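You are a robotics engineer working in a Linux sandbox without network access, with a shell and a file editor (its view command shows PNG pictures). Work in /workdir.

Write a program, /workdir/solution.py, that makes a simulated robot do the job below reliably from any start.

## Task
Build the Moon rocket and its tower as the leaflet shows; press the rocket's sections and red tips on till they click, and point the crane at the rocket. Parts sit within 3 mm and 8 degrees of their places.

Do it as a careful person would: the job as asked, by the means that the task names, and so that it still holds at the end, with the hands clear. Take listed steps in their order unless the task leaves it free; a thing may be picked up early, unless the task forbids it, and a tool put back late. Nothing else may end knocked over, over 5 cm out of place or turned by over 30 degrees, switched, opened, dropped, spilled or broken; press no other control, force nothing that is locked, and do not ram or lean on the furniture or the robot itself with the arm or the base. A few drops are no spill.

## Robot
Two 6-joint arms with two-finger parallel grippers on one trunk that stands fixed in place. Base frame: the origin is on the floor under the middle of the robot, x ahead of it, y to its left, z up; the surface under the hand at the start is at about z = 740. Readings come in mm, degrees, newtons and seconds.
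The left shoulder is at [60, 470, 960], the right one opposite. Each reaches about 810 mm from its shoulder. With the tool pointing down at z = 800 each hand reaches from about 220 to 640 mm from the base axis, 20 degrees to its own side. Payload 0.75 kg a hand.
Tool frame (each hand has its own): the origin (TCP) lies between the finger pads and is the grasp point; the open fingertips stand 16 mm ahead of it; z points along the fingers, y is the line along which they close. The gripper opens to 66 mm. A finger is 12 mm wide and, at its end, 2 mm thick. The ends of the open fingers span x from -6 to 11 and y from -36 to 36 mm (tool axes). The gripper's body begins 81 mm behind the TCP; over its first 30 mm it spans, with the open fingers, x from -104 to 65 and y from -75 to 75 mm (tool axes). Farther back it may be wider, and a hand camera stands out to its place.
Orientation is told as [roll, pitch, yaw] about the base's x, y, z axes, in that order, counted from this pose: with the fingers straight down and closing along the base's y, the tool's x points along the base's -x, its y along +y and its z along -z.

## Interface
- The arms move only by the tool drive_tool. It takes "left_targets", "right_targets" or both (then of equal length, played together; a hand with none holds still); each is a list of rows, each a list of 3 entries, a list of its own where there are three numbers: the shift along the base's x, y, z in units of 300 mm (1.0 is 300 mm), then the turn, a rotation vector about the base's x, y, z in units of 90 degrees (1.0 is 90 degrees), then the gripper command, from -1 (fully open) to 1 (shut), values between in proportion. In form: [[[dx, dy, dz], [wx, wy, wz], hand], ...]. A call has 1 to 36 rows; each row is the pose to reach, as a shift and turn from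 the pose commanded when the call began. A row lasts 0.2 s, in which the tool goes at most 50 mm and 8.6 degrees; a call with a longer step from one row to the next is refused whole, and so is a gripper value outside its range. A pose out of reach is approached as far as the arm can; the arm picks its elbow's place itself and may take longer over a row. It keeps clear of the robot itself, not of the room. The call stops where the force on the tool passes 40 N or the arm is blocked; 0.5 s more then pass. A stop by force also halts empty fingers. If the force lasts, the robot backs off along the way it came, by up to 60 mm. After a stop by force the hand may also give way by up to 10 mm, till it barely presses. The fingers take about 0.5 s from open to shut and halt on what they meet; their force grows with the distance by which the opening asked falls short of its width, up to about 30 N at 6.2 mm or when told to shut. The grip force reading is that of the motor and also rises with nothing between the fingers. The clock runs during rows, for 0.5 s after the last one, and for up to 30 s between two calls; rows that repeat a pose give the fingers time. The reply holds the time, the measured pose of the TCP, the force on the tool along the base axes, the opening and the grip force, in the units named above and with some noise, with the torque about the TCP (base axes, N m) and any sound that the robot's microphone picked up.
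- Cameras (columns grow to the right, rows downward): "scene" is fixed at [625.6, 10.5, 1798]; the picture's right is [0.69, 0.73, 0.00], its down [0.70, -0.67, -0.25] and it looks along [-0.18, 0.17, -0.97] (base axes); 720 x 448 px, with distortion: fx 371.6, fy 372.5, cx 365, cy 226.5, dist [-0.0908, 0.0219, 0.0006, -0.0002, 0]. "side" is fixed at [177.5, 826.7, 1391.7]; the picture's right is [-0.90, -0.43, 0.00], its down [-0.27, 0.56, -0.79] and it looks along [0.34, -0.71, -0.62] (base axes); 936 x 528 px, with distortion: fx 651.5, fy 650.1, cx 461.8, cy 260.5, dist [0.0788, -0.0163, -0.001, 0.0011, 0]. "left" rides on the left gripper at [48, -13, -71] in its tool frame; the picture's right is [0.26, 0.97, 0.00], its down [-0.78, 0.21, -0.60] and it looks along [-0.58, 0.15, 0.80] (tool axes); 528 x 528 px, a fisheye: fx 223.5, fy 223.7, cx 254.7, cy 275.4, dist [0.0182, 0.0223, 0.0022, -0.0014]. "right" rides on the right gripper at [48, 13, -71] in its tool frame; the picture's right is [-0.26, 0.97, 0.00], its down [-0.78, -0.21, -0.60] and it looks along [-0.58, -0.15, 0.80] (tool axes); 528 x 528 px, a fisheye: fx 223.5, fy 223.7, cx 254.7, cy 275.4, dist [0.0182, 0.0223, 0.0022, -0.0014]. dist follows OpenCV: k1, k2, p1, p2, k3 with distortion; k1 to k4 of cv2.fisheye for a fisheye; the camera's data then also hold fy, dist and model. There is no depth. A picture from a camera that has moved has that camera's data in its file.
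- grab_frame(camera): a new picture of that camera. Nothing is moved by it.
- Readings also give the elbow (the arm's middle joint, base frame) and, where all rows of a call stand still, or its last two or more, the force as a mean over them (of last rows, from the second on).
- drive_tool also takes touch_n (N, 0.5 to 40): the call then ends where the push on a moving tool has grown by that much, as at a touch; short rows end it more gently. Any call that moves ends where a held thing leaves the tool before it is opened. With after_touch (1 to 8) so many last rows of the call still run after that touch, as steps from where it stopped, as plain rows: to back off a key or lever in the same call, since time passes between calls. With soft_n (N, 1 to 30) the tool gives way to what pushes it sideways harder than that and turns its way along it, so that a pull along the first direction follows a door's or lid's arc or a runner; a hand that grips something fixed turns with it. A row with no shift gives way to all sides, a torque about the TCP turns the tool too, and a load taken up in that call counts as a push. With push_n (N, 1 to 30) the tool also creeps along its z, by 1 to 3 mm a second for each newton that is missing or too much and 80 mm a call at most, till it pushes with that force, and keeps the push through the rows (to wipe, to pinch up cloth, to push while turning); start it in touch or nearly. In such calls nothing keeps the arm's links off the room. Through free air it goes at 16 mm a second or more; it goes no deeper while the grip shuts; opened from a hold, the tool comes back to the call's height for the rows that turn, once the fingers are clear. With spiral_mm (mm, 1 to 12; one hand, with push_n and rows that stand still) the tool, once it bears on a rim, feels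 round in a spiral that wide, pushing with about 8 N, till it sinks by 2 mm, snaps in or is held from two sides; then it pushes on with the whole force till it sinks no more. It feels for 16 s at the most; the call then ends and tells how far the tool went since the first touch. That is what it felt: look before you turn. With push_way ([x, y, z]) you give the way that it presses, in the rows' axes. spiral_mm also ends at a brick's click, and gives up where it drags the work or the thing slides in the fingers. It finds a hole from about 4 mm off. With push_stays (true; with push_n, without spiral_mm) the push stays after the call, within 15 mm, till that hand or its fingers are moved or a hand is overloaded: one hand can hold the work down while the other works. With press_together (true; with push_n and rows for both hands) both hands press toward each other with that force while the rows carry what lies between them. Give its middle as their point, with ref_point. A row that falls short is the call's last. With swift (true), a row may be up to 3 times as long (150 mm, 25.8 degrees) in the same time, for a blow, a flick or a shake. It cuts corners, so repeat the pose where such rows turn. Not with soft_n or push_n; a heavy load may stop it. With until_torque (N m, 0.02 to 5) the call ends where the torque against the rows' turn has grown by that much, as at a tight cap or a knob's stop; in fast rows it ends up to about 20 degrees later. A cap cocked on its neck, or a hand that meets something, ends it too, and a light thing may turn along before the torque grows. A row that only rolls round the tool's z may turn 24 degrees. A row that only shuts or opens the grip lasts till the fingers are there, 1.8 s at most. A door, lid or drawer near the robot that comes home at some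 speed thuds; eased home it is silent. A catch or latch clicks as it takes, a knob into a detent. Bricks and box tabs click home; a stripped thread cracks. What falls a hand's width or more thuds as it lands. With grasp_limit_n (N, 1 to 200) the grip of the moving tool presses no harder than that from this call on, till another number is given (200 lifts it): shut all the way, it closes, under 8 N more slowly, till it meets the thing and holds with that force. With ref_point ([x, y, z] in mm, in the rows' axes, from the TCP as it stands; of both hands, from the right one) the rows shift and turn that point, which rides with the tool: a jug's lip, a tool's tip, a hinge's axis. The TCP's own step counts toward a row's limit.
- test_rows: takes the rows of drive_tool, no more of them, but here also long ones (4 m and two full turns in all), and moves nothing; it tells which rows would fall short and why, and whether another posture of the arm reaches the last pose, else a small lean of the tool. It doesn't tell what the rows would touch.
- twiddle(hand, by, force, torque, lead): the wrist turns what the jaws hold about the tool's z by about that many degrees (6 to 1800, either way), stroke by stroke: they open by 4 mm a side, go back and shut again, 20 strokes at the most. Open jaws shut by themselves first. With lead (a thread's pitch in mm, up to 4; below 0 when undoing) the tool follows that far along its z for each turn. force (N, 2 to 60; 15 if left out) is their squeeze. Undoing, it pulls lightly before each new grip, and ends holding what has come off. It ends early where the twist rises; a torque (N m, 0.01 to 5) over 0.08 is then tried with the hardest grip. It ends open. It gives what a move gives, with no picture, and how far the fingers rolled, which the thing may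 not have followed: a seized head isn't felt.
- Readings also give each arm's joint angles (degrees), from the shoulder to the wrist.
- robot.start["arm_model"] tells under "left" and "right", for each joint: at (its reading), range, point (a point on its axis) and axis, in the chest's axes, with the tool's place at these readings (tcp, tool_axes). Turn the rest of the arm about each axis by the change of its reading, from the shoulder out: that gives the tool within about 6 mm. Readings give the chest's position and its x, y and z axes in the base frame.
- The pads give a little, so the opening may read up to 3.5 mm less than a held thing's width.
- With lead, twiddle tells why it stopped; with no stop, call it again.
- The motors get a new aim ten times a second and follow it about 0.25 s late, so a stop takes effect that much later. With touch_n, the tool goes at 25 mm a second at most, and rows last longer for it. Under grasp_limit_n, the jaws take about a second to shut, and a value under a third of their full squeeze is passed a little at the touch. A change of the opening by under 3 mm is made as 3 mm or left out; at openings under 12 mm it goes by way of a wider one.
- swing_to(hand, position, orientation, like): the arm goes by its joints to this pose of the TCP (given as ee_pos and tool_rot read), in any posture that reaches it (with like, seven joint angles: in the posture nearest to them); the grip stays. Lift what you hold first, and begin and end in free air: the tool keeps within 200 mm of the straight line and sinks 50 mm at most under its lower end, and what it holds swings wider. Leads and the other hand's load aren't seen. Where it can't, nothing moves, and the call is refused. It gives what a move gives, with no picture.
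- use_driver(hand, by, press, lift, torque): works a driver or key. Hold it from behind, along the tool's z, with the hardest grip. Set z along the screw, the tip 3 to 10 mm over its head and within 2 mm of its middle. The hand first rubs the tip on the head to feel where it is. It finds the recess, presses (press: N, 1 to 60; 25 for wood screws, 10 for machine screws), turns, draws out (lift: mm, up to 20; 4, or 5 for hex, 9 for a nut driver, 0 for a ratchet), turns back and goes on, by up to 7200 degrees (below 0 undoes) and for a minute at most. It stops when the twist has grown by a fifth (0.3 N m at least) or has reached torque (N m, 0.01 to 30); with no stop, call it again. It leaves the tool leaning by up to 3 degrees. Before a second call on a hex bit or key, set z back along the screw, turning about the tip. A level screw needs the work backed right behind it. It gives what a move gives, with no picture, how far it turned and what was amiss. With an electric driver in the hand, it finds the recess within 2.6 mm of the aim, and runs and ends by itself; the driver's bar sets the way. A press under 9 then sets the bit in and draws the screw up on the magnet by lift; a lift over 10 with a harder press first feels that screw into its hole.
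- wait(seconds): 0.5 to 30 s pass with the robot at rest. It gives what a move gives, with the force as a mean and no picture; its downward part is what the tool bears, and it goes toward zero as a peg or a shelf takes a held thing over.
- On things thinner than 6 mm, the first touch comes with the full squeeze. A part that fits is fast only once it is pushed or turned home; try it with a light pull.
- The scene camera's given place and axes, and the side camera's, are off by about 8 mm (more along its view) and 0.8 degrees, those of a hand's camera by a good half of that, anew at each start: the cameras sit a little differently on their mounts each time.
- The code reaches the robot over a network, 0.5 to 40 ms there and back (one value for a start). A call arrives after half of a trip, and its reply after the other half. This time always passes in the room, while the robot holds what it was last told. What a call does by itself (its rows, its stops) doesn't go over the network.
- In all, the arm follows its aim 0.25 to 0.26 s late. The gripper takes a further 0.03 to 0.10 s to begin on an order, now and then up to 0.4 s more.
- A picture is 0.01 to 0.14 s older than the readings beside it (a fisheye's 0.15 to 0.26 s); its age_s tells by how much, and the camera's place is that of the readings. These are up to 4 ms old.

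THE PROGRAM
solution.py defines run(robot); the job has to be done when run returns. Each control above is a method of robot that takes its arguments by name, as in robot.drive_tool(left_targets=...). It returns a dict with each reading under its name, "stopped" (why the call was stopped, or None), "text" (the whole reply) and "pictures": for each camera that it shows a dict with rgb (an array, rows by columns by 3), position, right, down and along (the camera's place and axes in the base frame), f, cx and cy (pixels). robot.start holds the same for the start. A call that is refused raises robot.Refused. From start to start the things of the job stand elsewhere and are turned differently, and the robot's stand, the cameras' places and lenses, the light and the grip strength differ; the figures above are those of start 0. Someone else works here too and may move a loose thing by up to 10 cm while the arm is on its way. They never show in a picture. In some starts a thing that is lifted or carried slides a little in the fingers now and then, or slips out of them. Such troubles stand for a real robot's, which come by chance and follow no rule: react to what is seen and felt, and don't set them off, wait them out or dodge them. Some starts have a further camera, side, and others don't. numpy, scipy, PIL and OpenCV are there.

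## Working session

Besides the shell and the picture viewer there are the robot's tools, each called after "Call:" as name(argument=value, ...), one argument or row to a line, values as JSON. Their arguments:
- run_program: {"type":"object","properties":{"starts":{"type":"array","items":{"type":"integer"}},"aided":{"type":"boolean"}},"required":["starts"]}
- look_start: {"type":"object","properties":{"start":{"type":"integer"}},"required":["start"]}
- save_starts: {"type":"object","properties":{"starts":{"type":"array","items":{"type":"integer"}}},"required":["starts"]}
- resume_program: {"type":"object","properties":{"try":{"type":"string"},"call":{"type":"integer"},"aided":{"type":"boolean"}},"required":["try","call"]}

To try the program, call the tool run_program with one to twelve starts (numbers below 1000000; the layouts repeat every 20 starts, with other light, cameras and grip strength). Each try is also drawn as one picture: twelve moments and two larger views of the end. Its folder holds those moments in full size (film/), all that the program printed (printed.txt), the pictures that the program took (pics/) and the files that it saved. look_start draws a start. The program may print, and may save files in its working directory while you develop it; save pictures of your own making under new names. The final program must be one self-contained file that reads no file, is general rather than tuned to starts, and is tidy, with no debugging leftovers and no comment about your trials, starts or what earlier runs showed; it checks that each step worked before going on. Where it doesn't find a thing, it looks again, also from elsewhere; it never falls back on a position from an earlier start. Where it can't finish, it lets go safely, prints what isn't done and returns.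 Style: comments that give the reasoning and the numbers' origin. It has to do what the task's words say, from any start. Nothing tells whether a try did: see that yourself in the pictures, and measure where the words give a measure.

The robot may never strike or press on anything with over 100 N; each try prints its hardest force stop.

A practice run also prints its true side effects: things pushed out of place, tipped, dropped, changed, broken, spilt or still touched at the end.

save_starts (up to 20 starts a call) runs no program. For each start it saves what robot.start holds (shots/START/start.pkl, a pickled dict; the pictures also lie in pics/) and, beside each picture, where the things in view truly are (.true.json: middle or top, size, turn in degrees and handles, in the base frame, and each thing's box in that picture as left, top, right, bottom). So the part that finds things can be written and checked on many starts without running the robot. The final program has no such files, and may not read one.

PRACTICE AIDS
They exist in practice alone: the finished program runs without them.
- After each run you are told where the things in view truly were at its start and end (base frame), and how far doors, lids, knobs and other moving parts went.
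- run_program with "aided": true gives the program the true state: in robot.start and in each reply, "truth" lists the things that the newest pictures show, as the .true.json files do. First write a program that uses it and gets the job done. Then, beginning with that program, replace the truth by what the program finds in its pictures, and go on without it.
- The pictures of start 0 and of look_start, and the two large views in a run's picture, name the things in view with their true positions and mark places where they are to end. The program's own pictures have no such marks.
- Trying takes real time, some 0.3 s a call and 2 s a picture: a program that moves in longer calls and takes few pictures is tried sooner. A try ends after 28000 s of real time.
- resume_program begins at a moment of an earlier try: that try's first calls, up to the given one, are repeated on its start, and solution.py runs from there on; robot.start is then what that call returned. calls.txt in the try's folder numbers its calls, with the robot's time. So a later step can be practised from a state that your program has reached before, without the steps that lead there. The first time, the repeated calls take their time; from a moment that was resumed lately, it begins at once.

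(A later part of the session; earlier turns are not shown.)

```bash
cd /workdir && cat src/g_plan.py
```

```text
# ------------------------------------------------------------------ planning

GRIP_POINT = shift(2, 0, 6)  # the middle of the pads' ends, in the tool's frame
FINGER_GAP = 8.0  # between each open finger and the part: thrice the usual error of an approach
STRETCH = 0.983  # of the arm's length; the elbow is then bent by 21 degrees
ROUND = 15  # a round part is tried at headings this far apart


class Kind:
    """How the parts of one shape are handled.

    period is the turn that leaves the shape the same, width its size between the fingers,
    grips the points (x, z) for the middle of the pads, headings the ways that the hand may face; force is the grip (N).
    neck is the height of a shoulder that the fingertips can push on, and their opening there.
    sure is the share of its edges that makes a find beyond doubt: five sixths of what such a part usually shows."""

    def __init__(self, name, sure, period, width, grips, headings=(0,), force=24, neck=None):
        self.name, self.shape, self.period, self.width = name, SHAPES[name], period, width
        self.sure, self.force, self.neck = sure, force, neck
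        self.opening = min(OPEN, width + 2 * FINGER_GAP)
        self.skin = self.shape.skin(6)
        self.spins = np.array([turn("z", angle) for angle in range(0, 360, period)])
        tilts = [sign * tilt for tilt in (12, 24, 34, 43, 49, 54, 62, 75, 90, 105) for sign in (1, -1)] + [0]
        # The first grip is the surest, and an upright hand sees the pad best and presses straightest.
        options = [(0.2 * rank, grip, heading) for rank, grip in enumerate(grips) for heading in headings]
        options = list(itertools.product(options, tilts))
        self.holds = np.array([upright(x, 0, z, heading) @ turn("y", -tilt) @ TOOL_DOWN @ inverse(GRIP_POINT)
                               for (_, (x, z), heading), tilt in options])
        self.costs = np.array([cost + 0.4 * (tilt / 45) ** 2 for (cost, _, _), tilt in options])


KINDS = {kind.name: kind for kind in (
    Kind("tail", 0.66, 90, 60.2, [(0, 23)], range(0, 90, ROUND)),
    Kind("fin", 0.72, 360, 3.8, [(4, 25), (10, 22), (16, 18)], (0, 180), force=200),
    Kind("first", 0.55, ROUND, 50.2, [(0, 60), (0, 70)], neck=(80.4, 27)),
    Kind("booster", 0.65, ROUND, 26, [(0, 80), (0, 91)]),
    Kind("tip", 0.75, ROUND, 26, [(0, 13)], force=19, neck=(14, 13)),  # a thin shell, which 30 N can shatter
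    Kind("ring", 0.72, ROUND, 50.2, [(0, 14)], neck=(16.2, 27)),
    Kind("second", 0.56, ROUND, 50.2, [(0, 34)], neck=(56.6, 21)),
    Kind("third", 0.66, ROUND, 35, [(0, 21)], neck=(39.6, 17)),
    Kind("capsule", 0.70, ROUND, 25, [(0, 15)], neck=(27.3, 10)),
    Kind("escape", 0.62, ROUND, 14.8, [(0, 14)], neck=(11.2, 9.5)),
    Kind("tower", 0.66, 90, 26.4, [(0, 80), (0, 92)]),
    Kind("crane", 0.72, 360, 26, [(0, 19), (-7, 20), (-13, 21), (-19, 21)], (0, 180)),
)}


class Outline:
    """An arm's hand and forearm as points, to measure how much room they have.

    Room is the distance from the nearest thing as a share of what is comfortable:
    5 mm for the fingers and what they carry, 15 mm for the rest, whose size is less well known."""

    LEAST = 0.4

    def __init__(self, arm):
        self.arm = arm
        y = -13 * arm.side
        self.body = Shape([box(*span, "hand") for span in (
            (-35, 25, -80, 80, -103, -72), (-30, 30, -20, 20, -135, -103),  # the fingers' rail, the motor
            (25, 63, y - 12, y + 12, -95, -75),  # the camera
            (-122, -77, -22, 22, -142, -92), (-77, -30, -22, 22, -142, -100),  # an unused camera, its bracket
            (-45, 25, -40, 40, -220, -135))]).skin(9)  # the wrist
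        blade, knuckle = FINGERS[1]
        self.finger = np.vstack([blade.skin(4), knuckle.skin(8)])
        self.forearm = Shape([box(0, arm.chain.fore, -30, 30, -30, 30, "hand")]).skin(20)

    def room(self, q, opening, bodies, load=np.zeros((0, 3)), between=None):
        """The room at the joint angles q. load are points that ride with the tool, between a body amid the fingers."""
        joints, axes, _ = self.arm.chain.frames(q + self.arm.error[:6])
        finger = self.finger + (0, opening / 2, 0)
        points = np.vstack([apply(self.arm.tool_at(q), np.vstack([finger, finger * (1, -1, 1), load, self.body])),
                            apply(pose(joints[2], np.c_[axes[3], axes[1], np.cross(axes[3], axes[1])]), self.forearm)])
        comfort = np.where(np.arange(len(points)) < 2 * len(finger) + len(load), 5.0, 15.0)
        room = ((points[:, 2] - TABLE_Z) / comfort).min()
        if between:
            room = min(room, between.distance(points[comfort > 5]).min() / 10)
        for body in bodies:
            local = apply(inverse(body.T), points)
            near = np.all((local > body.shape.low - 45) & (local < body.shape.high + 45), axis=1)
            if near.any():
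                room = min(room, (body.shape.distance(local[near]) / comfort[near]).min())
        return room


def strain(arm, tools):
    """How awkward tool poses are for an arm: 0 for an easy one, inf for one that it can't take."""
    q, stretch = arm.angles(tools), arm.chain.stretch(tools)
    # What lies just beyond a comfortable stretch is reached by leaning the hand; that lifts the upper arm too.
    q[..., 1] -= np.radians(300) * np.clip(stretch - STRETCH, 0, 0.012)
    spare = np.degrees(np.minimum(q - arm.chain.limits[:, 0], arm.chain.limits[:, 1] - q))
    roll, pitch, spin = np.moveaxis(np.degrees(q[..., 3:]), -1, 0)
    # A straight elbow or wrist is singular: small shifts of the tool then need large turns.
    cost = (np.maximum(stretch - 0.9, 0) / 0.065) ** 3 + (np.maximum(stretch - STRETCH, 0) / 0.005) ** 2 \
        + (np.maximum(32 - pitch, 0) / 12) ** 2 + 0.5 * (roll / 90) ** 2 + 0.3 * (spin / 150) ** 2
    possible = (stretch < 1.008) & (stretch > 0.4) & (pitch > 14) & np.all(spare > (5, 1.5, 2, 12, 5, 12), axis=-1)
    return np.where(possible, cost, np.inf)


def leaned(arm, tool, pivot, most=3.5):
    """The tool's pose, leaned about a point toward the shoulder if the arm would be too straight.

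    3.5 degrees is what the play of a peg or slot takes while it is only just entered."""
    wrist = arm.chain.wrist(tool)
    excess = norm(wrist) * (1 - STRETCH / arm.chain.stretch(tool))
    axis = np.cross(wrist, wrist + arm.chain.shoulder - pivot) * (1, 1, 0)
    angle = np.clip(excess * norm(wrist) / (norm(axis) + 1), 0, np.radians(most))
    return pose(pivot, rotation(unit(axis) * angle)) @ shift(*-pivot) @ tool


def on_tiptoe(tool, height):
    """The tool's pose, shifted for the lowest corners of its fingers to be on the z axis at some height."""
    end = apply(tool, FINGER_END)
    lowest = end[:, 2].min()
    return shift(*-end[end[:, 2] < lowest + 3, :2].mean(0), height - lowest) @ tool


class Station:
    """A pose that a part may be put at or taken from, coming straight down by rise (mm)."""

    def __init__(self, T, rise, step=None):
        self.T, self.rise, self.step = T, rise, step


class Leg:
    """The first carry of a series: an arm takes a part in this hold and puts it at a station, on its way to a goal.

    At each end, spin is the turn of the part's shape that is meant, and rise the height at which the hand is free."""

    def __init__(self, planner, series):
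        take, put = series[:2]
        _, arm, hold, _ = take
        self.arm, self.hold = planner.outlines[arm].arm, planner.kind.holds[hold]
        self.station, self.goal = planner.stations[put[0]], planner.stations[series[-1][0]]
        self.spin, self.end_spin = (planner.kind.spins[end[3]] for end in (take, put))
        self.rise, self.end_rise = (planner.rises[end[0], hold, end[3]] for end in (take, put))


class Planner:
    """Finds the cheapest series of carries that brings a part to one of its goals.

    A part that no one hand can both take and fit is set down on the way and taken anew.
    Postures are priced all at once; the slow test for room is made only for those on the cheapest series."""

    LEG_COST = 4.0  # a further carry is about as risky as the most awkward posture

    def __init__(self, outlines, part, goals, rests, bodies, chance=0.0):
        """chance adds so much at random to the costs, lest a series that has failed be tried over and over."""
        self.outlines, self.kind = outlines, KINDS[part.name]
        self.bodies = [body for body in bodies if body is not part]
        self.stations = [Station(part.T, 0)] + goals + rests
        self.goals = np.arange(len(goals)) + 1
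        kind, places = self.kind, np.array([station.T for station in self.stations])
        self.tools = places[:, None, None] @ kind.spins @ kind.holds[:, None]  # station, hold, spin
        # The hand has to get high enough for the fingertips to clear the part, or for the part to clear its peg.
        tops = np.array([apply(T, kind.skin)[:, 2].max() for T in places])
        self.rises = np.maximum(tops[:, None, None] + 22 - self.tools[..., 2, 3],
                                np.array([station.rise for station in self.stations])[:, None, None])
        self.costs = np.stack([self.prices(outline) for outline in outlines], 1)  # station, arm, hold, spin
        self.costs += chance * np.random.default_rng().random(self.costs.shape[:3])[..., None]
        self.tested = np.zeros(self.costs.shape, bool)
        self.least = self.costs.min(-1)

    def prices(self, outline):
        """The cost of each of an arm's postures, at the worse end of its rise; none may put the hand in the table."""
        corners, costs = outline.body[ConvexHull(outline.body).vertices], []
        for first in range(0, len(self.tools), 20):  # all stations at once would fill 150 MB
            tools, rises = self.tools[first:first + 20], self.rises[first:first + 20]
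            raised = tools.copy()
            raised[..., 2, 3] += rises
            cost = np.maximum(strain(outline.arm, tools), strain(outline.arm, raised)) + self.kind.costs[:, None] / 2
            lowest = (tools[..., 2, :3] @ corners.T).min(-1) + tools[..., 2, 3]
            costs.append(np.where(lowest < TABLE_Z + 6, np.inf, cost))
        return np.concatenate(costs)

    def test(self, index):
        station, arm, hold, spin = index
        outline, tool = self.outlines[arm], self.tools[station, hold, spin]
        part, room = Body(self.kind.name, self.kind.shape, self.stations[station].T), 1.0
        # The test begins 3 mm up, since the fingertips are meant to come close to what a low part stands on.
        for height in np.linspace(3, self.rises[station, hold, spin], 3):
            q = outline.arm.angles(leaned(outline.arm, shift(0, 0, height) @ tool, part.T[:3, 3] + (0, 0, height)))
            room = min(room, outline.room(q, self.kind.opening, self.bodies, between=part))
            if room < outline.LEAST:
                break
        self.costs[index] += 8 * (1 - room) ** 2 if room >= outline.LEAST else np.inf
        self.tested[index] = True
        self.least[index[:3]] = self.costs[index[:3]].min()

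    def cheapest(self):
        """The cost and the takes and puts (station, arm, hold, spin) of the cheapest series of up to three carries."""
        least = self.least.reshape(len(self.stations), -1)
        reached, trail, best = np.r_[0, np.full(len(least) - 1, np.inf)], [], (np.inf, [])
        for _ in range(3):
            taken = reached[:, None] + least
            put = taken.min(0) + least + self.LEG_COST
            trail.insert(0, (taken.argmin(0), put.argmin(1)))
            reached = put.min(1)
            station = self.goals[reached[self.goals].argmin()]
            if reached[station] < best[0]:
                best = reached[station], []
                for came_from, carried_by in trail:
                    way = np.unravel_index(carried_by[station], self.least.shape[1:])
                    ends = came_from[carried_by[station]], station
                    best[1][:0] = [(end, *way, self.costs[(end, *way)].argmin()) for end in ends]
                    station = ends[0]
            reached[self.goals] = np.inf
        return best

    def plan(self):
        """What the cheapest series with room enough costs beyond one easy carry, and its first carry (or None)."""
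        for _ in range(3000):
            cost, series = self.cheapest()
            untested = [index for index in series if not self.tested[index]]
            if not series:
                break
            if not untested:
                return cost - self.LEG_COST, Leg(self, series)
            for index in untested:
                self.test(index)
        return np.inf, None


def floor_under(landmarks, spots):
    """The height of the flat surface under spots (x, y), and how far each is from the nearest edge of one."""
    height, margin = np.full(len(spots), TABLE_Z), np.full(len(spots), np.inf)
    for body in landmarks:
        floor = body.shape.solids[0].corners.max(0)
        beyond = (abs((spots - body.T[:2, 3]) @ body.T[:2, :2]) - floor[:2]).max(1)
        height[beyond < 0] += floor[2]
        margin = np.minimum(margin, abs(beyond))
    return height, margin


def lattice(low, high, spacing):
    return np.stack(np.meshgrid(*(np.arange(a, b, spacing) for a, b in zip(low, high))), -1).reshape(-1, 2)


def resting_places(landmarks, things, kind, lying=None):
    """Free, flat spots between and on the landmarks, where a part can be stood, or be laid as it lies at a pose."""
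    attitudes = [turn("z", yaw) for yaw in range(0, kind.period, 30)]
    foot, wide = norm(kind.skin[kind.skin[:, 2] < 1, :2]).max(), kind.shape.radius_xy
    if lying is not None:
        centred = pose(axes=lying[:3, :3]) @ shift(*-kind.shape.middle)
        attitudes += [upright(0, 0, -apply(centred, kind.skin)[:, 2].min(), yaw) @ centred for yaw in range(0, 360, 45)]
        foot = wide = max(wide, kind.shape.radius)
    outline = ConvexHull(np.vstack([apply(body.T, body.shape.solids[0].corners)[:, :2] for body in landmarks]))
    grid = lattice(outline.min_bound, outline.max_bound, 12)
    grid = grid[(grid @ outline.equations[:, :2].T + outline.equations[:, 2]).max(1) < -foot]
    height, margin = floor_under(landmarks, grid)
    spots, flat = np.c_[grid, height], margin > foot + 10
    for body in things:
        solids = [solid for solid in body.shape.solids if solid.corners[:, 2].max() > PAD_TOP + 1] \
            if body in landmarks else body.shape.solids
        for solid, height in itertools.product(solids, (3, 10)):
            flat &= solid.distance(apply(inverse(body.T), spots + (0, 0, height))) > wide + 14
    chosen = []
    for spot in spots[flat]:
        if all(norm(spot - other) > 30 for other in chosen):
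            chosen.append(spot)
    return [Station(shift(*spot) @ attitude, 15) for spot in chosen for attitude in attitudes]


def next_carry(outlines, landmarks, bodies, loose, goals, bumps=(), chance=0.0):
    """The cost of the best way to any of these goals, its first carry (None if there is no way) and its part.

    Nothing is set down on the way where one of the bumps is."""
    kind, plans = KINDS[goals[0].step.name], []
    for part in (part for part in loose if part.name == kind.name):
        free = [goal for goal in goals if all(other is part or norm((other.T - goal.T)[:3, 3]) > 25 for other in loose)]
        others = [body for body in (*bodies, *bumps) if body is not part]
        rests = resting_places(landmarks, others, kind, part.T if lies(part) else None)
        plans.append((*(Planner(outlines, part, free, rests, bodies, chance).plan() if free else (np.inf, None)), part))
    # A part that lies has the fewest ways to a place, so it gets first choice.
    return min(plans, key=lambda plan: (plan[1] is None, not lies(plan[2]), plan[0]))


def route(outline, goal, bodies):
    """Joint angles that take the hand and its load up, across and down to a pose, or None.

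    The way is as low as there is room for; where going over things won't do, it leads round them."""
    arm = outline.arm
    load = apply(arm.held.local, KINDS[arm.held.name].skin) if arm.held else np.zeros((0, 3))
    bodies = [body for body in bodies if not body.rides(arm)]

    def room(path):
        return min(outline.room(q, max(arm.width, arm.opening), bodies, load) for q in path)

    def column(T, top, lean):
        """Poses from T up to a height. Where the arm would get too straight, the hand is leaned and then drawn in."""
        longest = max(STRETCH * (arm.chain.upper + arm.chain.fore), norm(arm.chain.wrist(T)))
        yield T
        for rise in np.linspace(0, top - T[2, 3], 2 + int((top - T[2, 3]) / 40))[1:]:
            high = leaned(arm, shift(0, 0, rise) @ T, T[:3, 3] + (0, 0, rise), min(lean, rise / 5))
            wrist = arm.chain.wrist(high)
            inward = max(norm(wrist[:2]) - np.sqrt(max(longest ** 2 - wrist[2] ** 2, 1)), 0)
            yield shift(*-inward * unit(wrist[:2])) @ high

    def through(poses):
        return [q for start, end in zip(poses, poses[1:]) for q in arm.line(start, end, 20)]

    way, options = unit(goal[:2, 3] - arm.T[:2, 3]), [(0.3, None)]
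    asides, extras = (0, 130, -130, 240, -240), (0, 20, 45, 75, 110, 150, 200, 260, 320)
    for lean, aside, extra in itertools.product((0, 12), asides, extras):
        rising, landing = (list(column(T, max(arm.T[2, 3], goal[2, 3]) + extra, lean)) for T in (arm.T, goal))
        up, down = through(rising), through(landing[::-1])
        corners = [up[-1], arm.feasible(arm.angles(landing[-1]))]
        if lean and min(q[4] for q in corners) < np.radians(14):  # the wrist would be all but straight
            continue
        if aside:
            middle = shift(-aside * way[1], aside * way[0]) @ arm.tool_at(np.mean(corners, 0))
            if strain(arm, middle) > 6:
                continue
            corners.insert(1, arm.angles(middle))
        # The arm trails its command, so it would cut the corners if their rows weren't repeated.
        across = [q for start, end in zip(corners, corners[1:]) for q in [start] + arm.sweep(start, end)]
        fine = across + [(a + b) / 2 for a, b in zip(across, across[1:])]
        # Fast travel wants more than twice the room of slow work; the ways up and down begin where it is tight.
        margin = min(room(fine) / 2.4, room(up[1:] + down[:-1] + across[:1]) / 0.8)
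        options.append((margin, up + across + across[-1:] + down))
        if margin >= 1 or (aside and max(option[0] for option in options) > 0.6):
            break
    return max(options, key=lambda option: option[0])[1]
```

```bash
cd /workdir && cat src/i_steps.py src/f_rig.py src/e_arm.py
```

```text
# ------------------------------------------------------------------ the leaflet

class Step:
    """One part's place: its pose on the part of an earlier step (base; None is the pad).

    entry is the height above that place at which the part first meets its peg or slot,
    and aside how far along the base's x it must keep from that place on its way down."""

    def __init__(self, title, name, base, local, entry, clicks=False, aside=0.0):
        self.title, self.name, self.base, self.local = title, name, base, local
        self.entry, self.clicks, self.aside = entry, clicks, aside
        self.part, self.fast = None, False  # what is in this place, and whether it has clicked

    def ground(self, pad):
        return self.base.part if self.base else pad

    def station(self, pad):
        return Station(self.ground(pad).T @ self.local, self.entry + 8, self)


def leaflet_steps():
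    """The leaflet's steps in its order; the steps within one inner list may come in any order."""
    tail = Step("tail section", "tail", None, upright(ROCKET_X, 0, PAD_TOP, 45), 9.9)
    fins = [Step("fin", "fin", tail, turn("z", yaw) @ shift(FIN_RADIUS), 34.2) for yaw in (0, 90, 180, 270)]
    first = Step("first stage", "first", tail, shift(z=34.2), 8.9, True)
    # A booster stands only 1.4 mm from the tail, and would land on its rim if it came straight down.
    boosters = [Step("booster", "booster", None, shift(ROCKET_X + side * BOOSTER_OFFSET, 0, PAD_TOP), 11.9,
                     aside=side * 7) for side in (-1, 1)]
    tips = [Step("red tip", "tip", booster, shift(z=99.1), 7.8, True) for booster in boosters]
    ring = Step("black ring", "ring", first, shift(z=80.4), 8.9, True)
    second = Step("second stage", "second", ring, shift(z=16.2), 9.0, True)
    third = Step("third stage", "third", second, shift(z=56.6), 8.8, True)
    capsule = Step("capsule", "capsule", third, shift(z=39.6), 7.8, True)
    escape = Step("escape tower", "escape", capsule, shift(z=27.3), 6.6, True)
    lower = Step("lower tower section", "tower", None, shift(TOWER_X, 0, PAD_TOP), 11.9)
    upper = Step("upper tower section", "tower", lower, shift(z=100.2), 11.8)
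    crane = Step("crane", "crane", upper, shift(z=100.2), 11.8)  # its jib is along the pad's x, toward the rocket
    return [[tail], fins, [first], boosters, tips, [ring], [second], [third], [capsule], [escape],
            [lower], [upper], [crane]]


def rehearse(outlines, pad, trays, loose, obstacles):
    """What each step would cost with the pad at some place, worked out on copies of the parts; 20 stands for no way."""
    loose = [Body(part.name, part.shape, part.T) for part in loose]
    bodies, costs = [pad, *trays, *loose, *obstacles], []
    for group in leaflet_steps():
        while goals := [step.station(pad) for step in group if step.part is None]:
            cost, leg, part = next_carry(outlines, [pad, *trays], bodies, loose, goals)
            goal = leg.goal if leg else goals[0]
            goal.step.part, part.T = part, goal.T
            loose.remove(part)
            costs.append(min(cost, 20))
    return np.array(costs)
# ------------------------------------------------------------------ the robot and what it knows

class Rig:
    """Both arms and the things on the table, kept in step with the pictures.

    One covariance covers the errors of both arms and the places of the landmarks (pad and trays),
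    so that every picture of a landmark also calibrates the arm that took it."""

    # mm along the arm and across it. Along, it is as stiff as 4 N/mm and its friction holds back up to about 10 N.
    # Across, it is ten times softer, and the waist's play alone takes up 2 mm or more.
    TRIM = np.array([3.5, 5.5])

    def __init__(self, robot):
        self.robot, self.reply, self.cut_short = robot, robot.start, False
        self.arms = [Arm(hand, robot.start) for hand in ("left", "right")]
        self.sounds = []
        self.begin_with([])

    def take_command(self, arm):
        """Rows count from the commanded pose, which no reading tells; a swing to a pose just above makes it known."""
        place, angles = np.add(self.reply[arm.hand + "_ee_pos"], (0, 0, 15)), list(self.reply[arm.hand + "_tool_rot"])
        with contextlib.suppress(self.robot.Refused):  # the guess at the command is good to some mm, so it will do
            self.reply = self.robot.swing_to(hand=arm.hand, position=list(place), orientation=angles,
                                             like=list(self.reply[arm.hand + "_joint angles"]))
            arm.read(self.reply)
            arm.take_over(tool_pose(place, angles), sure=True)

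    def begin_with(self, landmarks):
        """Starts afresh from landmarks that were seen from afar, and may all be up to 25 mm off the same way."""
        self.things, self.landmarks, size = list(landmarks), landmarks, len(Arm.DOUBT)
        self.states = {arm: k * size + np.arange(size) for k, arm in enumerate(self.arms)}
        self.states.update({body: 2 * size + 3 * k + np.arange(3) for k, body in enumerate(landmarks)})
        self.covariance = np.diag(np.r_[Arm.DOUBT, Arm.DOUBT, np.zeros(3 * len(landmarks))] ** 2)
        self.covariance[2 * size:, 2 * size:] = np.kron(np.ones((len(landmarks),) * 2), np.diag([12, 12, 0]) ** 2)
        for body in landmarks:
            self.loosen(body, 5)

    def loosen(self, landmark, doubt):
        """Allows for a landmark having shifted by doubt (mm), and turned by as much at 150 mm from its middle."""
        self.covariance[self.states[landmark], self.states[landmark]] += np.square([doubt, doubt, doubt / 150])

    def forget(self, arm, way):
        """The remainder of an arm's error is another one after a way (mm) of 150 or so.

        The other errors are let to wander a little too, or many pictures from one place would make them too sure."""
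        states, kept = self.states[arm][Arm.REMAINDER], np.exp(-(way / 150) ** 2)
        arm.error[Arm.REMAINDER] *= kept
        arm.bias *= 0.5 + kept / 2
        self.covariance[states] *= kept
        self.covariance[:, states] *= kept
        self.covariance[states, states] += (1.02 - kept ** 2) * Arm.DOUBT[Arm.REMAINDER] ** 2
        self.covariance[self.states[arm], self.states[arm]] += (0.004 * Arm.DOUBT) ** 2

    def shoot(self, arm):
        picture = Picture(self.robot.grab_frame(camera=arm.hand)["pictures"][arm.hand])
        arm.locate(picture.read @ inverse(arm.given_mount))
        return arm.mounted(picture)

    def fit(self, picture, wanted, free=None, reach=(6, 3), guesses=0):
        """Fits the arms, the landmarks and the free things to a picture; accept() or undo() must follow."""
        root = np.linalg.cholesky(self.covariance)
        linked = {arm: arm.sensitivity() @ root[self.states[arm]] for arm in self.arms}
        linked.update({body: np.eye(6)[:, [0, 1, 5]] @ root[self.states[body]] for body in self.landmarks})
        return Fit([picture], self.things, wanted, free or {}, linked, reach, guesses)

    def accept(self, fit):
        root, size = np.linalg.cholesky(self.covariance), len(self.covariance)
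        self.covariance = root @ np.linalg.inv(fit.information)[:size, :size] @ root.T
        for arm in self.arms:
            arm.error += root[self.states[arm]] @ fit.x[:size]
            arm.locate()

    def drive(self, arm, poses, rest=0, **options):
        """Commands poses, in as many calls as it takes; a stop ends them."""
        poses, start = poses + poses[-1:] * rest, arm.T
        for first in range(0, len(poses), 36):
            batch = poses[first:first + 36]
            self.reply = self.robot.drive_tool(**{arm.hand + "_targets": [arm.row(T) for T in batch]}, **options)
            arm.command = batch[-1]
            self.sounds += [line for line in self.reply["text"].splitlines() if line.startswith("heard")]
            self.cut_short = bool(self.reply["stopped"]) or "out of reach" in self.reply["text"]
            if self.cut_short:
                break
        for each in self.arms:
            each.read(self.reply)
        if self.cut_short:  # the robot then holds the hand where it is, by a command that can only be guessed
            arm.take_over(arm.chain.frames(arm.q + arm.lead(arm.q, 0))[2], sure=False)
        step = gap(start, arm.T)
        self.forget(arm, norm(step[:3]) + 200 * norm(step[3:]))
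        arm.locate()

    def follow(self, arm, path, rest=1, free=True, **options):
        """Runs through joint angles. A way that ends in free air tells how far the command must lead the joints."""
        self.drive(arm, arm.commands(path), rest, **options)
        if free and not self.cut_short:
            # Most of what one move misses by is chance, so only a part of it is learned.
            arm.bias += 0.45 * (arm.chain.angles(arm.command) - arm.q - arm.lead(arm.q, arm.slack) - arm.bias)

    def move(self, arm, goal, stride=20, rest=1, free=True, **options):
        self.follow(arm, arm.line(arm.T, goal, stride), rest, free, **options)

    def grip(self, arm, opening, force=200):
        arm.opening = opening
        self.drive(arm, [arm.command], 2, grasp_limit_n=force)

    def bear(self, arm, line, force):
        """Commands the hand onto the upright through a pose, at its present height, pushing down with a force (N)."""
        q = arm.angles(shift(0, 0, arm.T[2, 3] - line[2, 3]) @ line)
        steps = np.linspace(arm.chain.angles(arm.command), q + arm.lead(q, 0) + force * arm.yielding(), 4)[1:]
        self.drive(arm, [arm.chain.frames(step)[2] for step in steps], 1)

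    def press(self, arm, line, most, done):
        """Pushes down along the upright through a pose, harder and harder up to most (N) or until done(), and lets up.

        As the push changes, the joints' friction lets the hand stray by some mm, and the stack leans with it.
        A click then jerks the stack and unlatches a joint below, so each stray is made up for before the next step."""
        trim, force, axes = np.zeros(2), 0, rotation((0, 0, arm.q[0]))[:2, :2]

        def push():
            self.bear(arm, shift(*axes @ trim) @ line, force)
            stray = (arm.T - line)[:2, 3] @ axes
            trim[:] = np.clip(trim - 0.8 * stray, -self.TRIM, self.TRIM)
            return norm(stray)

        # The robot would stop at a reading of 40 N.
        while force < most and not done() and norm(arm.force) < 34:
            force += 4
            for _ in range(3):
                if push() < 0.7 or done():
                    break
        while force > 0:
            trim *= max(force - 8, 0) / force
            force = max(force - 8, 0)
            push()

    def stir(self, arm, centre, radius, force):
        """Takes the tool out from a pose, round it and back while it bears down, for a part to drop into its hole."""
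        angles = np.radians(np.arange(0, 481, 24))
        radii = radius * np.minimum(np.minimum(angles, angles[::-1]) / np.radians(72), 1)
        path = arm.angles(np.array([shift(r * np.cos(a), r * np.sin(a)) @ centre for a, r in zip(angles, radii)]))
        self.drive(arm, arm.commands(path, force), 1)
# ------------------------------------------------------------------ the arm's chain

OPEN = 66.0
TOOL_DOWN = pose(axes=np.diag([-1.0, 1.0, -1.0]))


def tool_pose(place, angles):
    """A pose from the position and the roll, pitch and yaw of the readings."""
    return pose(place, Rotation.from_euler("xyz", angles, degrees=True).as_matrix()) @ TOOL_DOWN


class Chain:
    """One arm's kinematics, with its lengths and ranges from robot.start["arm_model"].

    The six angles (radians) are the heading of the arm, the pitch of the upper arm from upright,
    the elbow, the forearm's roll, the wrist's pitch and the tool's roll, the same way round for both arms."""

    def __init__(self, model, chest):
        joints = [0, 1, 3, 4, 5, 6]  # the third entry of the model is a joint that these arms lack
        points, at = np.array(model["point"]) + chest, np.radians(model["at"])
        self.shoulder = points[1]
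        self.upper, self.fore = norm(points[3] - points[1]), norm(points[5] - points[3])
        self.hand = norm(np.array(model["tcp"]) + chest - points[5])
        # The upper arm is cranked: shoulder and elbow aren't in line with its joint's zero.
        self.crank = np.arccos((points[3, 2] - points[1, 2]) / self.upper)
        heading = at[0] * model["axis"][0][2]
        self.crank *= np.sign((points[3] - points[1])[:2] @ (np.cos(heading), np.sin(heading)))
        self.crank -= at[1]
        self.limits = np.radians(model["range"])[joints]

    def frames(self, q):
        """Each joint's point and axis, and the tool's pose."""
        def about(axis, angle):
            return rotation(np.eye(3)[axis] * angle)

        waist = about(2, q[0])
        elbow = self.shoulder + waist @ about(1, q[1] + self.crank) @ (0, 0, self.upper)
        fore = waist @ about(1, q[1] + q[2] - np.pi / 2)
        wrist = elbow + fore[:, 0] * self.fore
        rolled = fore @ about(0, q[3])
        hand = rolled @ about(1, q[4]) @ about(0, q[5])
        tool = pose(wrist + hand[:, 0] * self.hand, np.c_[-hand[:, 2], hand[:, 1], hand[:, 0]])
        points = np.array([self.shoulder, self.shoulder, elbow, wrist, wrist, wrist])
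        axes = np.array([(0, 0, 1), waist[:, 1], waist[:, 1], fore[:, 0], rolled[:, 1], hand[:, 0]])
        return points, axes, tool

    def jacobian(self, q):
        points, axes, tool = self.frames(q)
        return np.c_[np.cross(axes, tool[:3, 3] - points), axes].T

    def burden(self, q):
        """The torques (N m) that the links' weights put on the joints, from a guess at their masses."""
        points, axes, tool = self.frames(q)
        links = (1, (points[1] + points[2]) / 2, 7.8), (2, 0.4 * points[2] + 0.6 * points[3], 7.2), \
            (5, points[3] + 90 * tool[:3, 2] - 10 * tool[:3, 0], 6.5)  # the last joint before it, its middle, N
        return sum((np.cross(middle - points, (0, 0, -weight / 1000)) * axes).sum(1) * (np.arange(6) <= joint)
                   for joint, middle, weight in links)

    def wrist(self, T):
        return T[..., :3, 3] - self.hand * T[..., :3, 2] - self.shoulder

    def stretch(self, T):
        """The wrist's distance from the shoulder, as a share of the longest."""
        return norm(self.wrist(T)) / (self.upper + self.fore)

    def angles(self, T):
        """The angles for one or many tool poses. Too far a wrist gives an all but straight arm.

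        The elbow is up and the wrist's pitch positive, so no way between two postures crosses a singular one."""
        wrist = self.wrist(T)
        far = np.minimum(norm(wrist), 0.998 * (self.upper + self.fore))
        heading, rise = np.arctan2(wrist[..., 1], wrist[..., 0]), np.arctan2(wrist[..., 2], norm(wrist[..., :2]))
        upper = rise + np.arccos(np.clip((self.upper ** 2 + far ** 2 - self.fore ** 2) / (2 * self.upper * far), -1, 1))
        fore = rise - np.arccos(np.clip((self.fore ** 2 + far ** 2 - self.upper ** 2) / (2 * self.fore * far), -1, 1))
        along = np.stack([np.cos(heading) * np.cos(fore), np.sin(heading) * np.cos(fore), np.sin(fore)], -1)
        left = np.stack([-np.sin(heading), np.cos(heading), 0 * heading], -1)
        hand = np.stack([along, left, np.cross(along, left)], -2) @ T[..., :3, :3]
        lift = np.pi / 2 - upper - self.crank
        return np.stack([heading, lift, np.pi / 2 - fore - lift, np.arctan2(hand[..., 1, 2], -hand[..., 2, 2]),
                         np.arccos(np.clip(hand[..., 0, 2], -1, 1)), np.arctan2(hand[..., 0, 1], -hand[..., 0, 0])], -1)


class Arm(Frame):
    """An arm with its hand. T is the tool's true pose, as far as the pictures have told it."""

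    # What makes the readings wrong: offsets of the six joints, of the shoulder's place and of the
    # tool, and a small remainder that changes with the posture.
    DOUBT = np.r_[np.radians([1.2, 1, 1, 2.5, 2.5, 3.5]), 4, 4, 4, 0.7, 0.7, 0.7, np.radians([0.2, 0.2, 0.2]),
                  0.9, 0.9, 0.9, np.radians([0.2, 0.2, 0.2])]
    REMAINDER = slice(15, 21)
    # Measured from commands and readings: a joint hangs by SAG for each N m that it bears, and friction lets it
    # trail its command whichever way it last went, by PLAY and by DRAG for each N m.
    SAG = np.radians([0, 0.185, 0.165, 1, 0.45, 0])
    PLAY = np.radians([0.25, 0.2, 0.35, 0.08, 0.06, 0.25])
    DRAG = np.radians([0, 0.075, 0, 0, 0, 0])
    # N mm for each radian that a joint is kept from its command, from the readings of force and pose in a press.
    STIFFNESS = 1000 * np.array([85, 265, 227, 58, 100, 20])

    def __init__(self, hand, start):
        self.hand, self.side = hand, 1 if hand == "left" else -1
        model, chest = start["arm_model"][hand], np.array(start["chest position"])
        self.chain = Chain(model, chest)
        self.error = np.zeros(len(self.DOUBT))
        super().__init__(np.eye(4))
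        tool = pose(np.array(model["tcp"]) + chest, Rotation.from_matrix(np.array(model["tool_axes"]).T).as_matrix())
        self.given_mount = inverse(tool) @ Picture(start["pictures"][hand]).read
        self.mount, self.mount_share = self.given_mount, 0.0
        self.held, self.opening = None, OPEN
        self.read(start)
        self.take_over(self.chain.frames(self.q)[2], sure=False)
        self.find_mount(self.mounted(Picture(start["pictures"][hand])))

    def find_mount(self, picture):
        """Learns from the fingers in a picture where the camera sits; returns whether that is known for sure.

        It is off its told place by 4 mm and half a degree, but may be by more than one fit can bridge."""
        blades, free = picture.fingers[:4:2], {picture: spread(4, 4, 4, 0.35, 0.35, 0.35)}
        for guess in [(0, 0, 0), *itertools.product((-8, 8), repeat=3)]:
            picture.local = self.given_mount @ shift(*guess)
            Fit([picture], [], blades, free, reach=(30, 10, 4), guesses=3000)
            # Much of a shift can be mimicked by a turn, so the turn starts afresh and the fit is made again.
            picture.local = pose(picture.local[:3, 3], self.given_mount[:3, :3])
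            share = Fit([picture], [], blades, free, reach=(10, 4), guesses=300).seen(*blades)[0]
            if share > self.mount_share:
                self.mount, self.mount_share = picture.local, share
        picture.local = self.mount
        return self.mount_share > 0.85  # the dark fingers stand out, so the true place shows nearly all their edges

    def mounted(self, picture):
        """Makes a picture of this hand's camera ride on the hand, with the fingers as they are now."""
        picture.parent, picture.local = self, self.mount
        picture.fingers = [Body("finger", shape, self.T @ shift(0, side * self.width / 2, 0), self)
                           for side in (-1, 1) for shape in FINGERS[side]] + [Body("rail", RAIL, self.T, self)]
        return picture

    def take_over(self, command, sure):
        """Goes on from a command that the robot has set by itself."""
        self.command, self.sure, self.slack, self.bias = command, sure, np.zeros(6), np.zeros(6)

    def lead(self, q, slack):
        """How far the command must lead the joints, when they have taken up this share (-1 to 1) of their play."""
        burden = self.chain.burden(q)
        return -self.SAG * burden + slack * (self.PLAY + self.DRAG * abs(burden))

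    def read(self, reply):
        self.width, self.force = reply[self.hand + "_gripper_width"], np.array(reply[self.hand + "_wrist_force"])
        self.locate(tool_pose(reply[self.hand + "_ee_pos"], reply[self.hand + "_tool_rot"]))

    def locate(self, reading=None):
        if reading is not None:
            self.q = self.chain.angles(reading)
        self.T = self.tool_at(self.q)

    def tool_at(self, q):
        """The tool's true pose where the joints read q."""
        joints, place, tool, remainder = np.split(self.error, (6, 9, 15))
        return nudge(self.chain.frames(q + joints)[2] @ nudge(np.eye(4), tool), remainder + np.r_[place, 0, 0, 0])

    def angles(self, T):
        """What the joints must read for the tool to be truly at T (one pose or many)."""
        joints, place, tool, remainder = np.split(self.error, (6, 9, 15))
        T = T.copy()
        T[..., :3, 3] -= place + remainder[:3]
        T[..., :3, :3] = rotation(-remainder[3:]) @ T[..., :3, :3]
        return self.chain.angles(T @ inverse(nudge(np.eye(4), tool))) - joints

    def sensitivity(self):
        """The step of the tool's pose for a unit of each error."""
        return np.c_[self.chain.jacobian(self.q + self.error[:6]), np.eye(6, 3), np.kron(np.eye(2), self.T[:3, :3]),
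                     np.eye(6)]

    def feasible(self, q):
        """The nearest angles within the joints' ranges, with a degree to spare for the lead of the command."""
        return np.clip(q, *(self.chain.limits + np.radians([1, -1])).T)

    def line(self, start, goal, stride):
        """Joint angles along a straight way between poses, in steps of at most stride (mm, or sixths of a degree)."""
        step = gap(start, goal)
        count = int(max(norm(step[:3]), 6 * np.degrees(norm(step[3:]))) / stride) + 1
        return list(self.feasible(self.angles(np.array([nudge(start, step * k / count) for k in range(1, count + 1)]))))

    def sweep(self, start, goal):
        """Joint angles that turn evenly from one posture to another, in steps well within a row's limit."""
        step = goal - start
        rates = np.array([self.chain.jacobian(start + share * step) @ step for share in (0, 0.25, 0.5, 0.75, 1)])
        way, angle = norm(rates[:, :3]).max(), np.degrees(max(norm(rates[:, 3:]).max(), abs(step).max()))
        count = int(max(way / 28, angle / 5.5)) + 1
        return [start + step * k / count for k in range(1, count + 1)]

    def yielding(self):
        """How far each joint's command must be set off for the tool to push straight down with 1 N.

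        Simply commanding a lower pose would push sideways too, by up to half as much."""
        return -self.chain.jacobian(self.q)[2] / self.STIFFNESS

    def commands(self, path, push=0.0):
        """The poses to command so that the joints read these angles in spite of their friction, pushing down (N)."""
        # The robot misses each command by 0.1 degrees or so. A joint that is right already is better left to stick.
        moving = abs(np.array(path) - self.q).max(0) > np.radians(0.06)
        poses, before, pushed = [], self.q, push * self.yielding()
        for q in path:
            self.slack = moving * np.clip(self.slack + (q - before) / np.radians(0.03), -1, 1)
            poses.append(self.chain.frames(q + pushed + self.bias + self.lead(q, self.slack))[2])
            before = q
        return poses

    def row(self, T):
        step = gap(self.command, T)
        return [list(step[:3] / 300), list(np.degrees(step[3:]) / 90), float(1 - 2 * self.opening / OPEN)]
```

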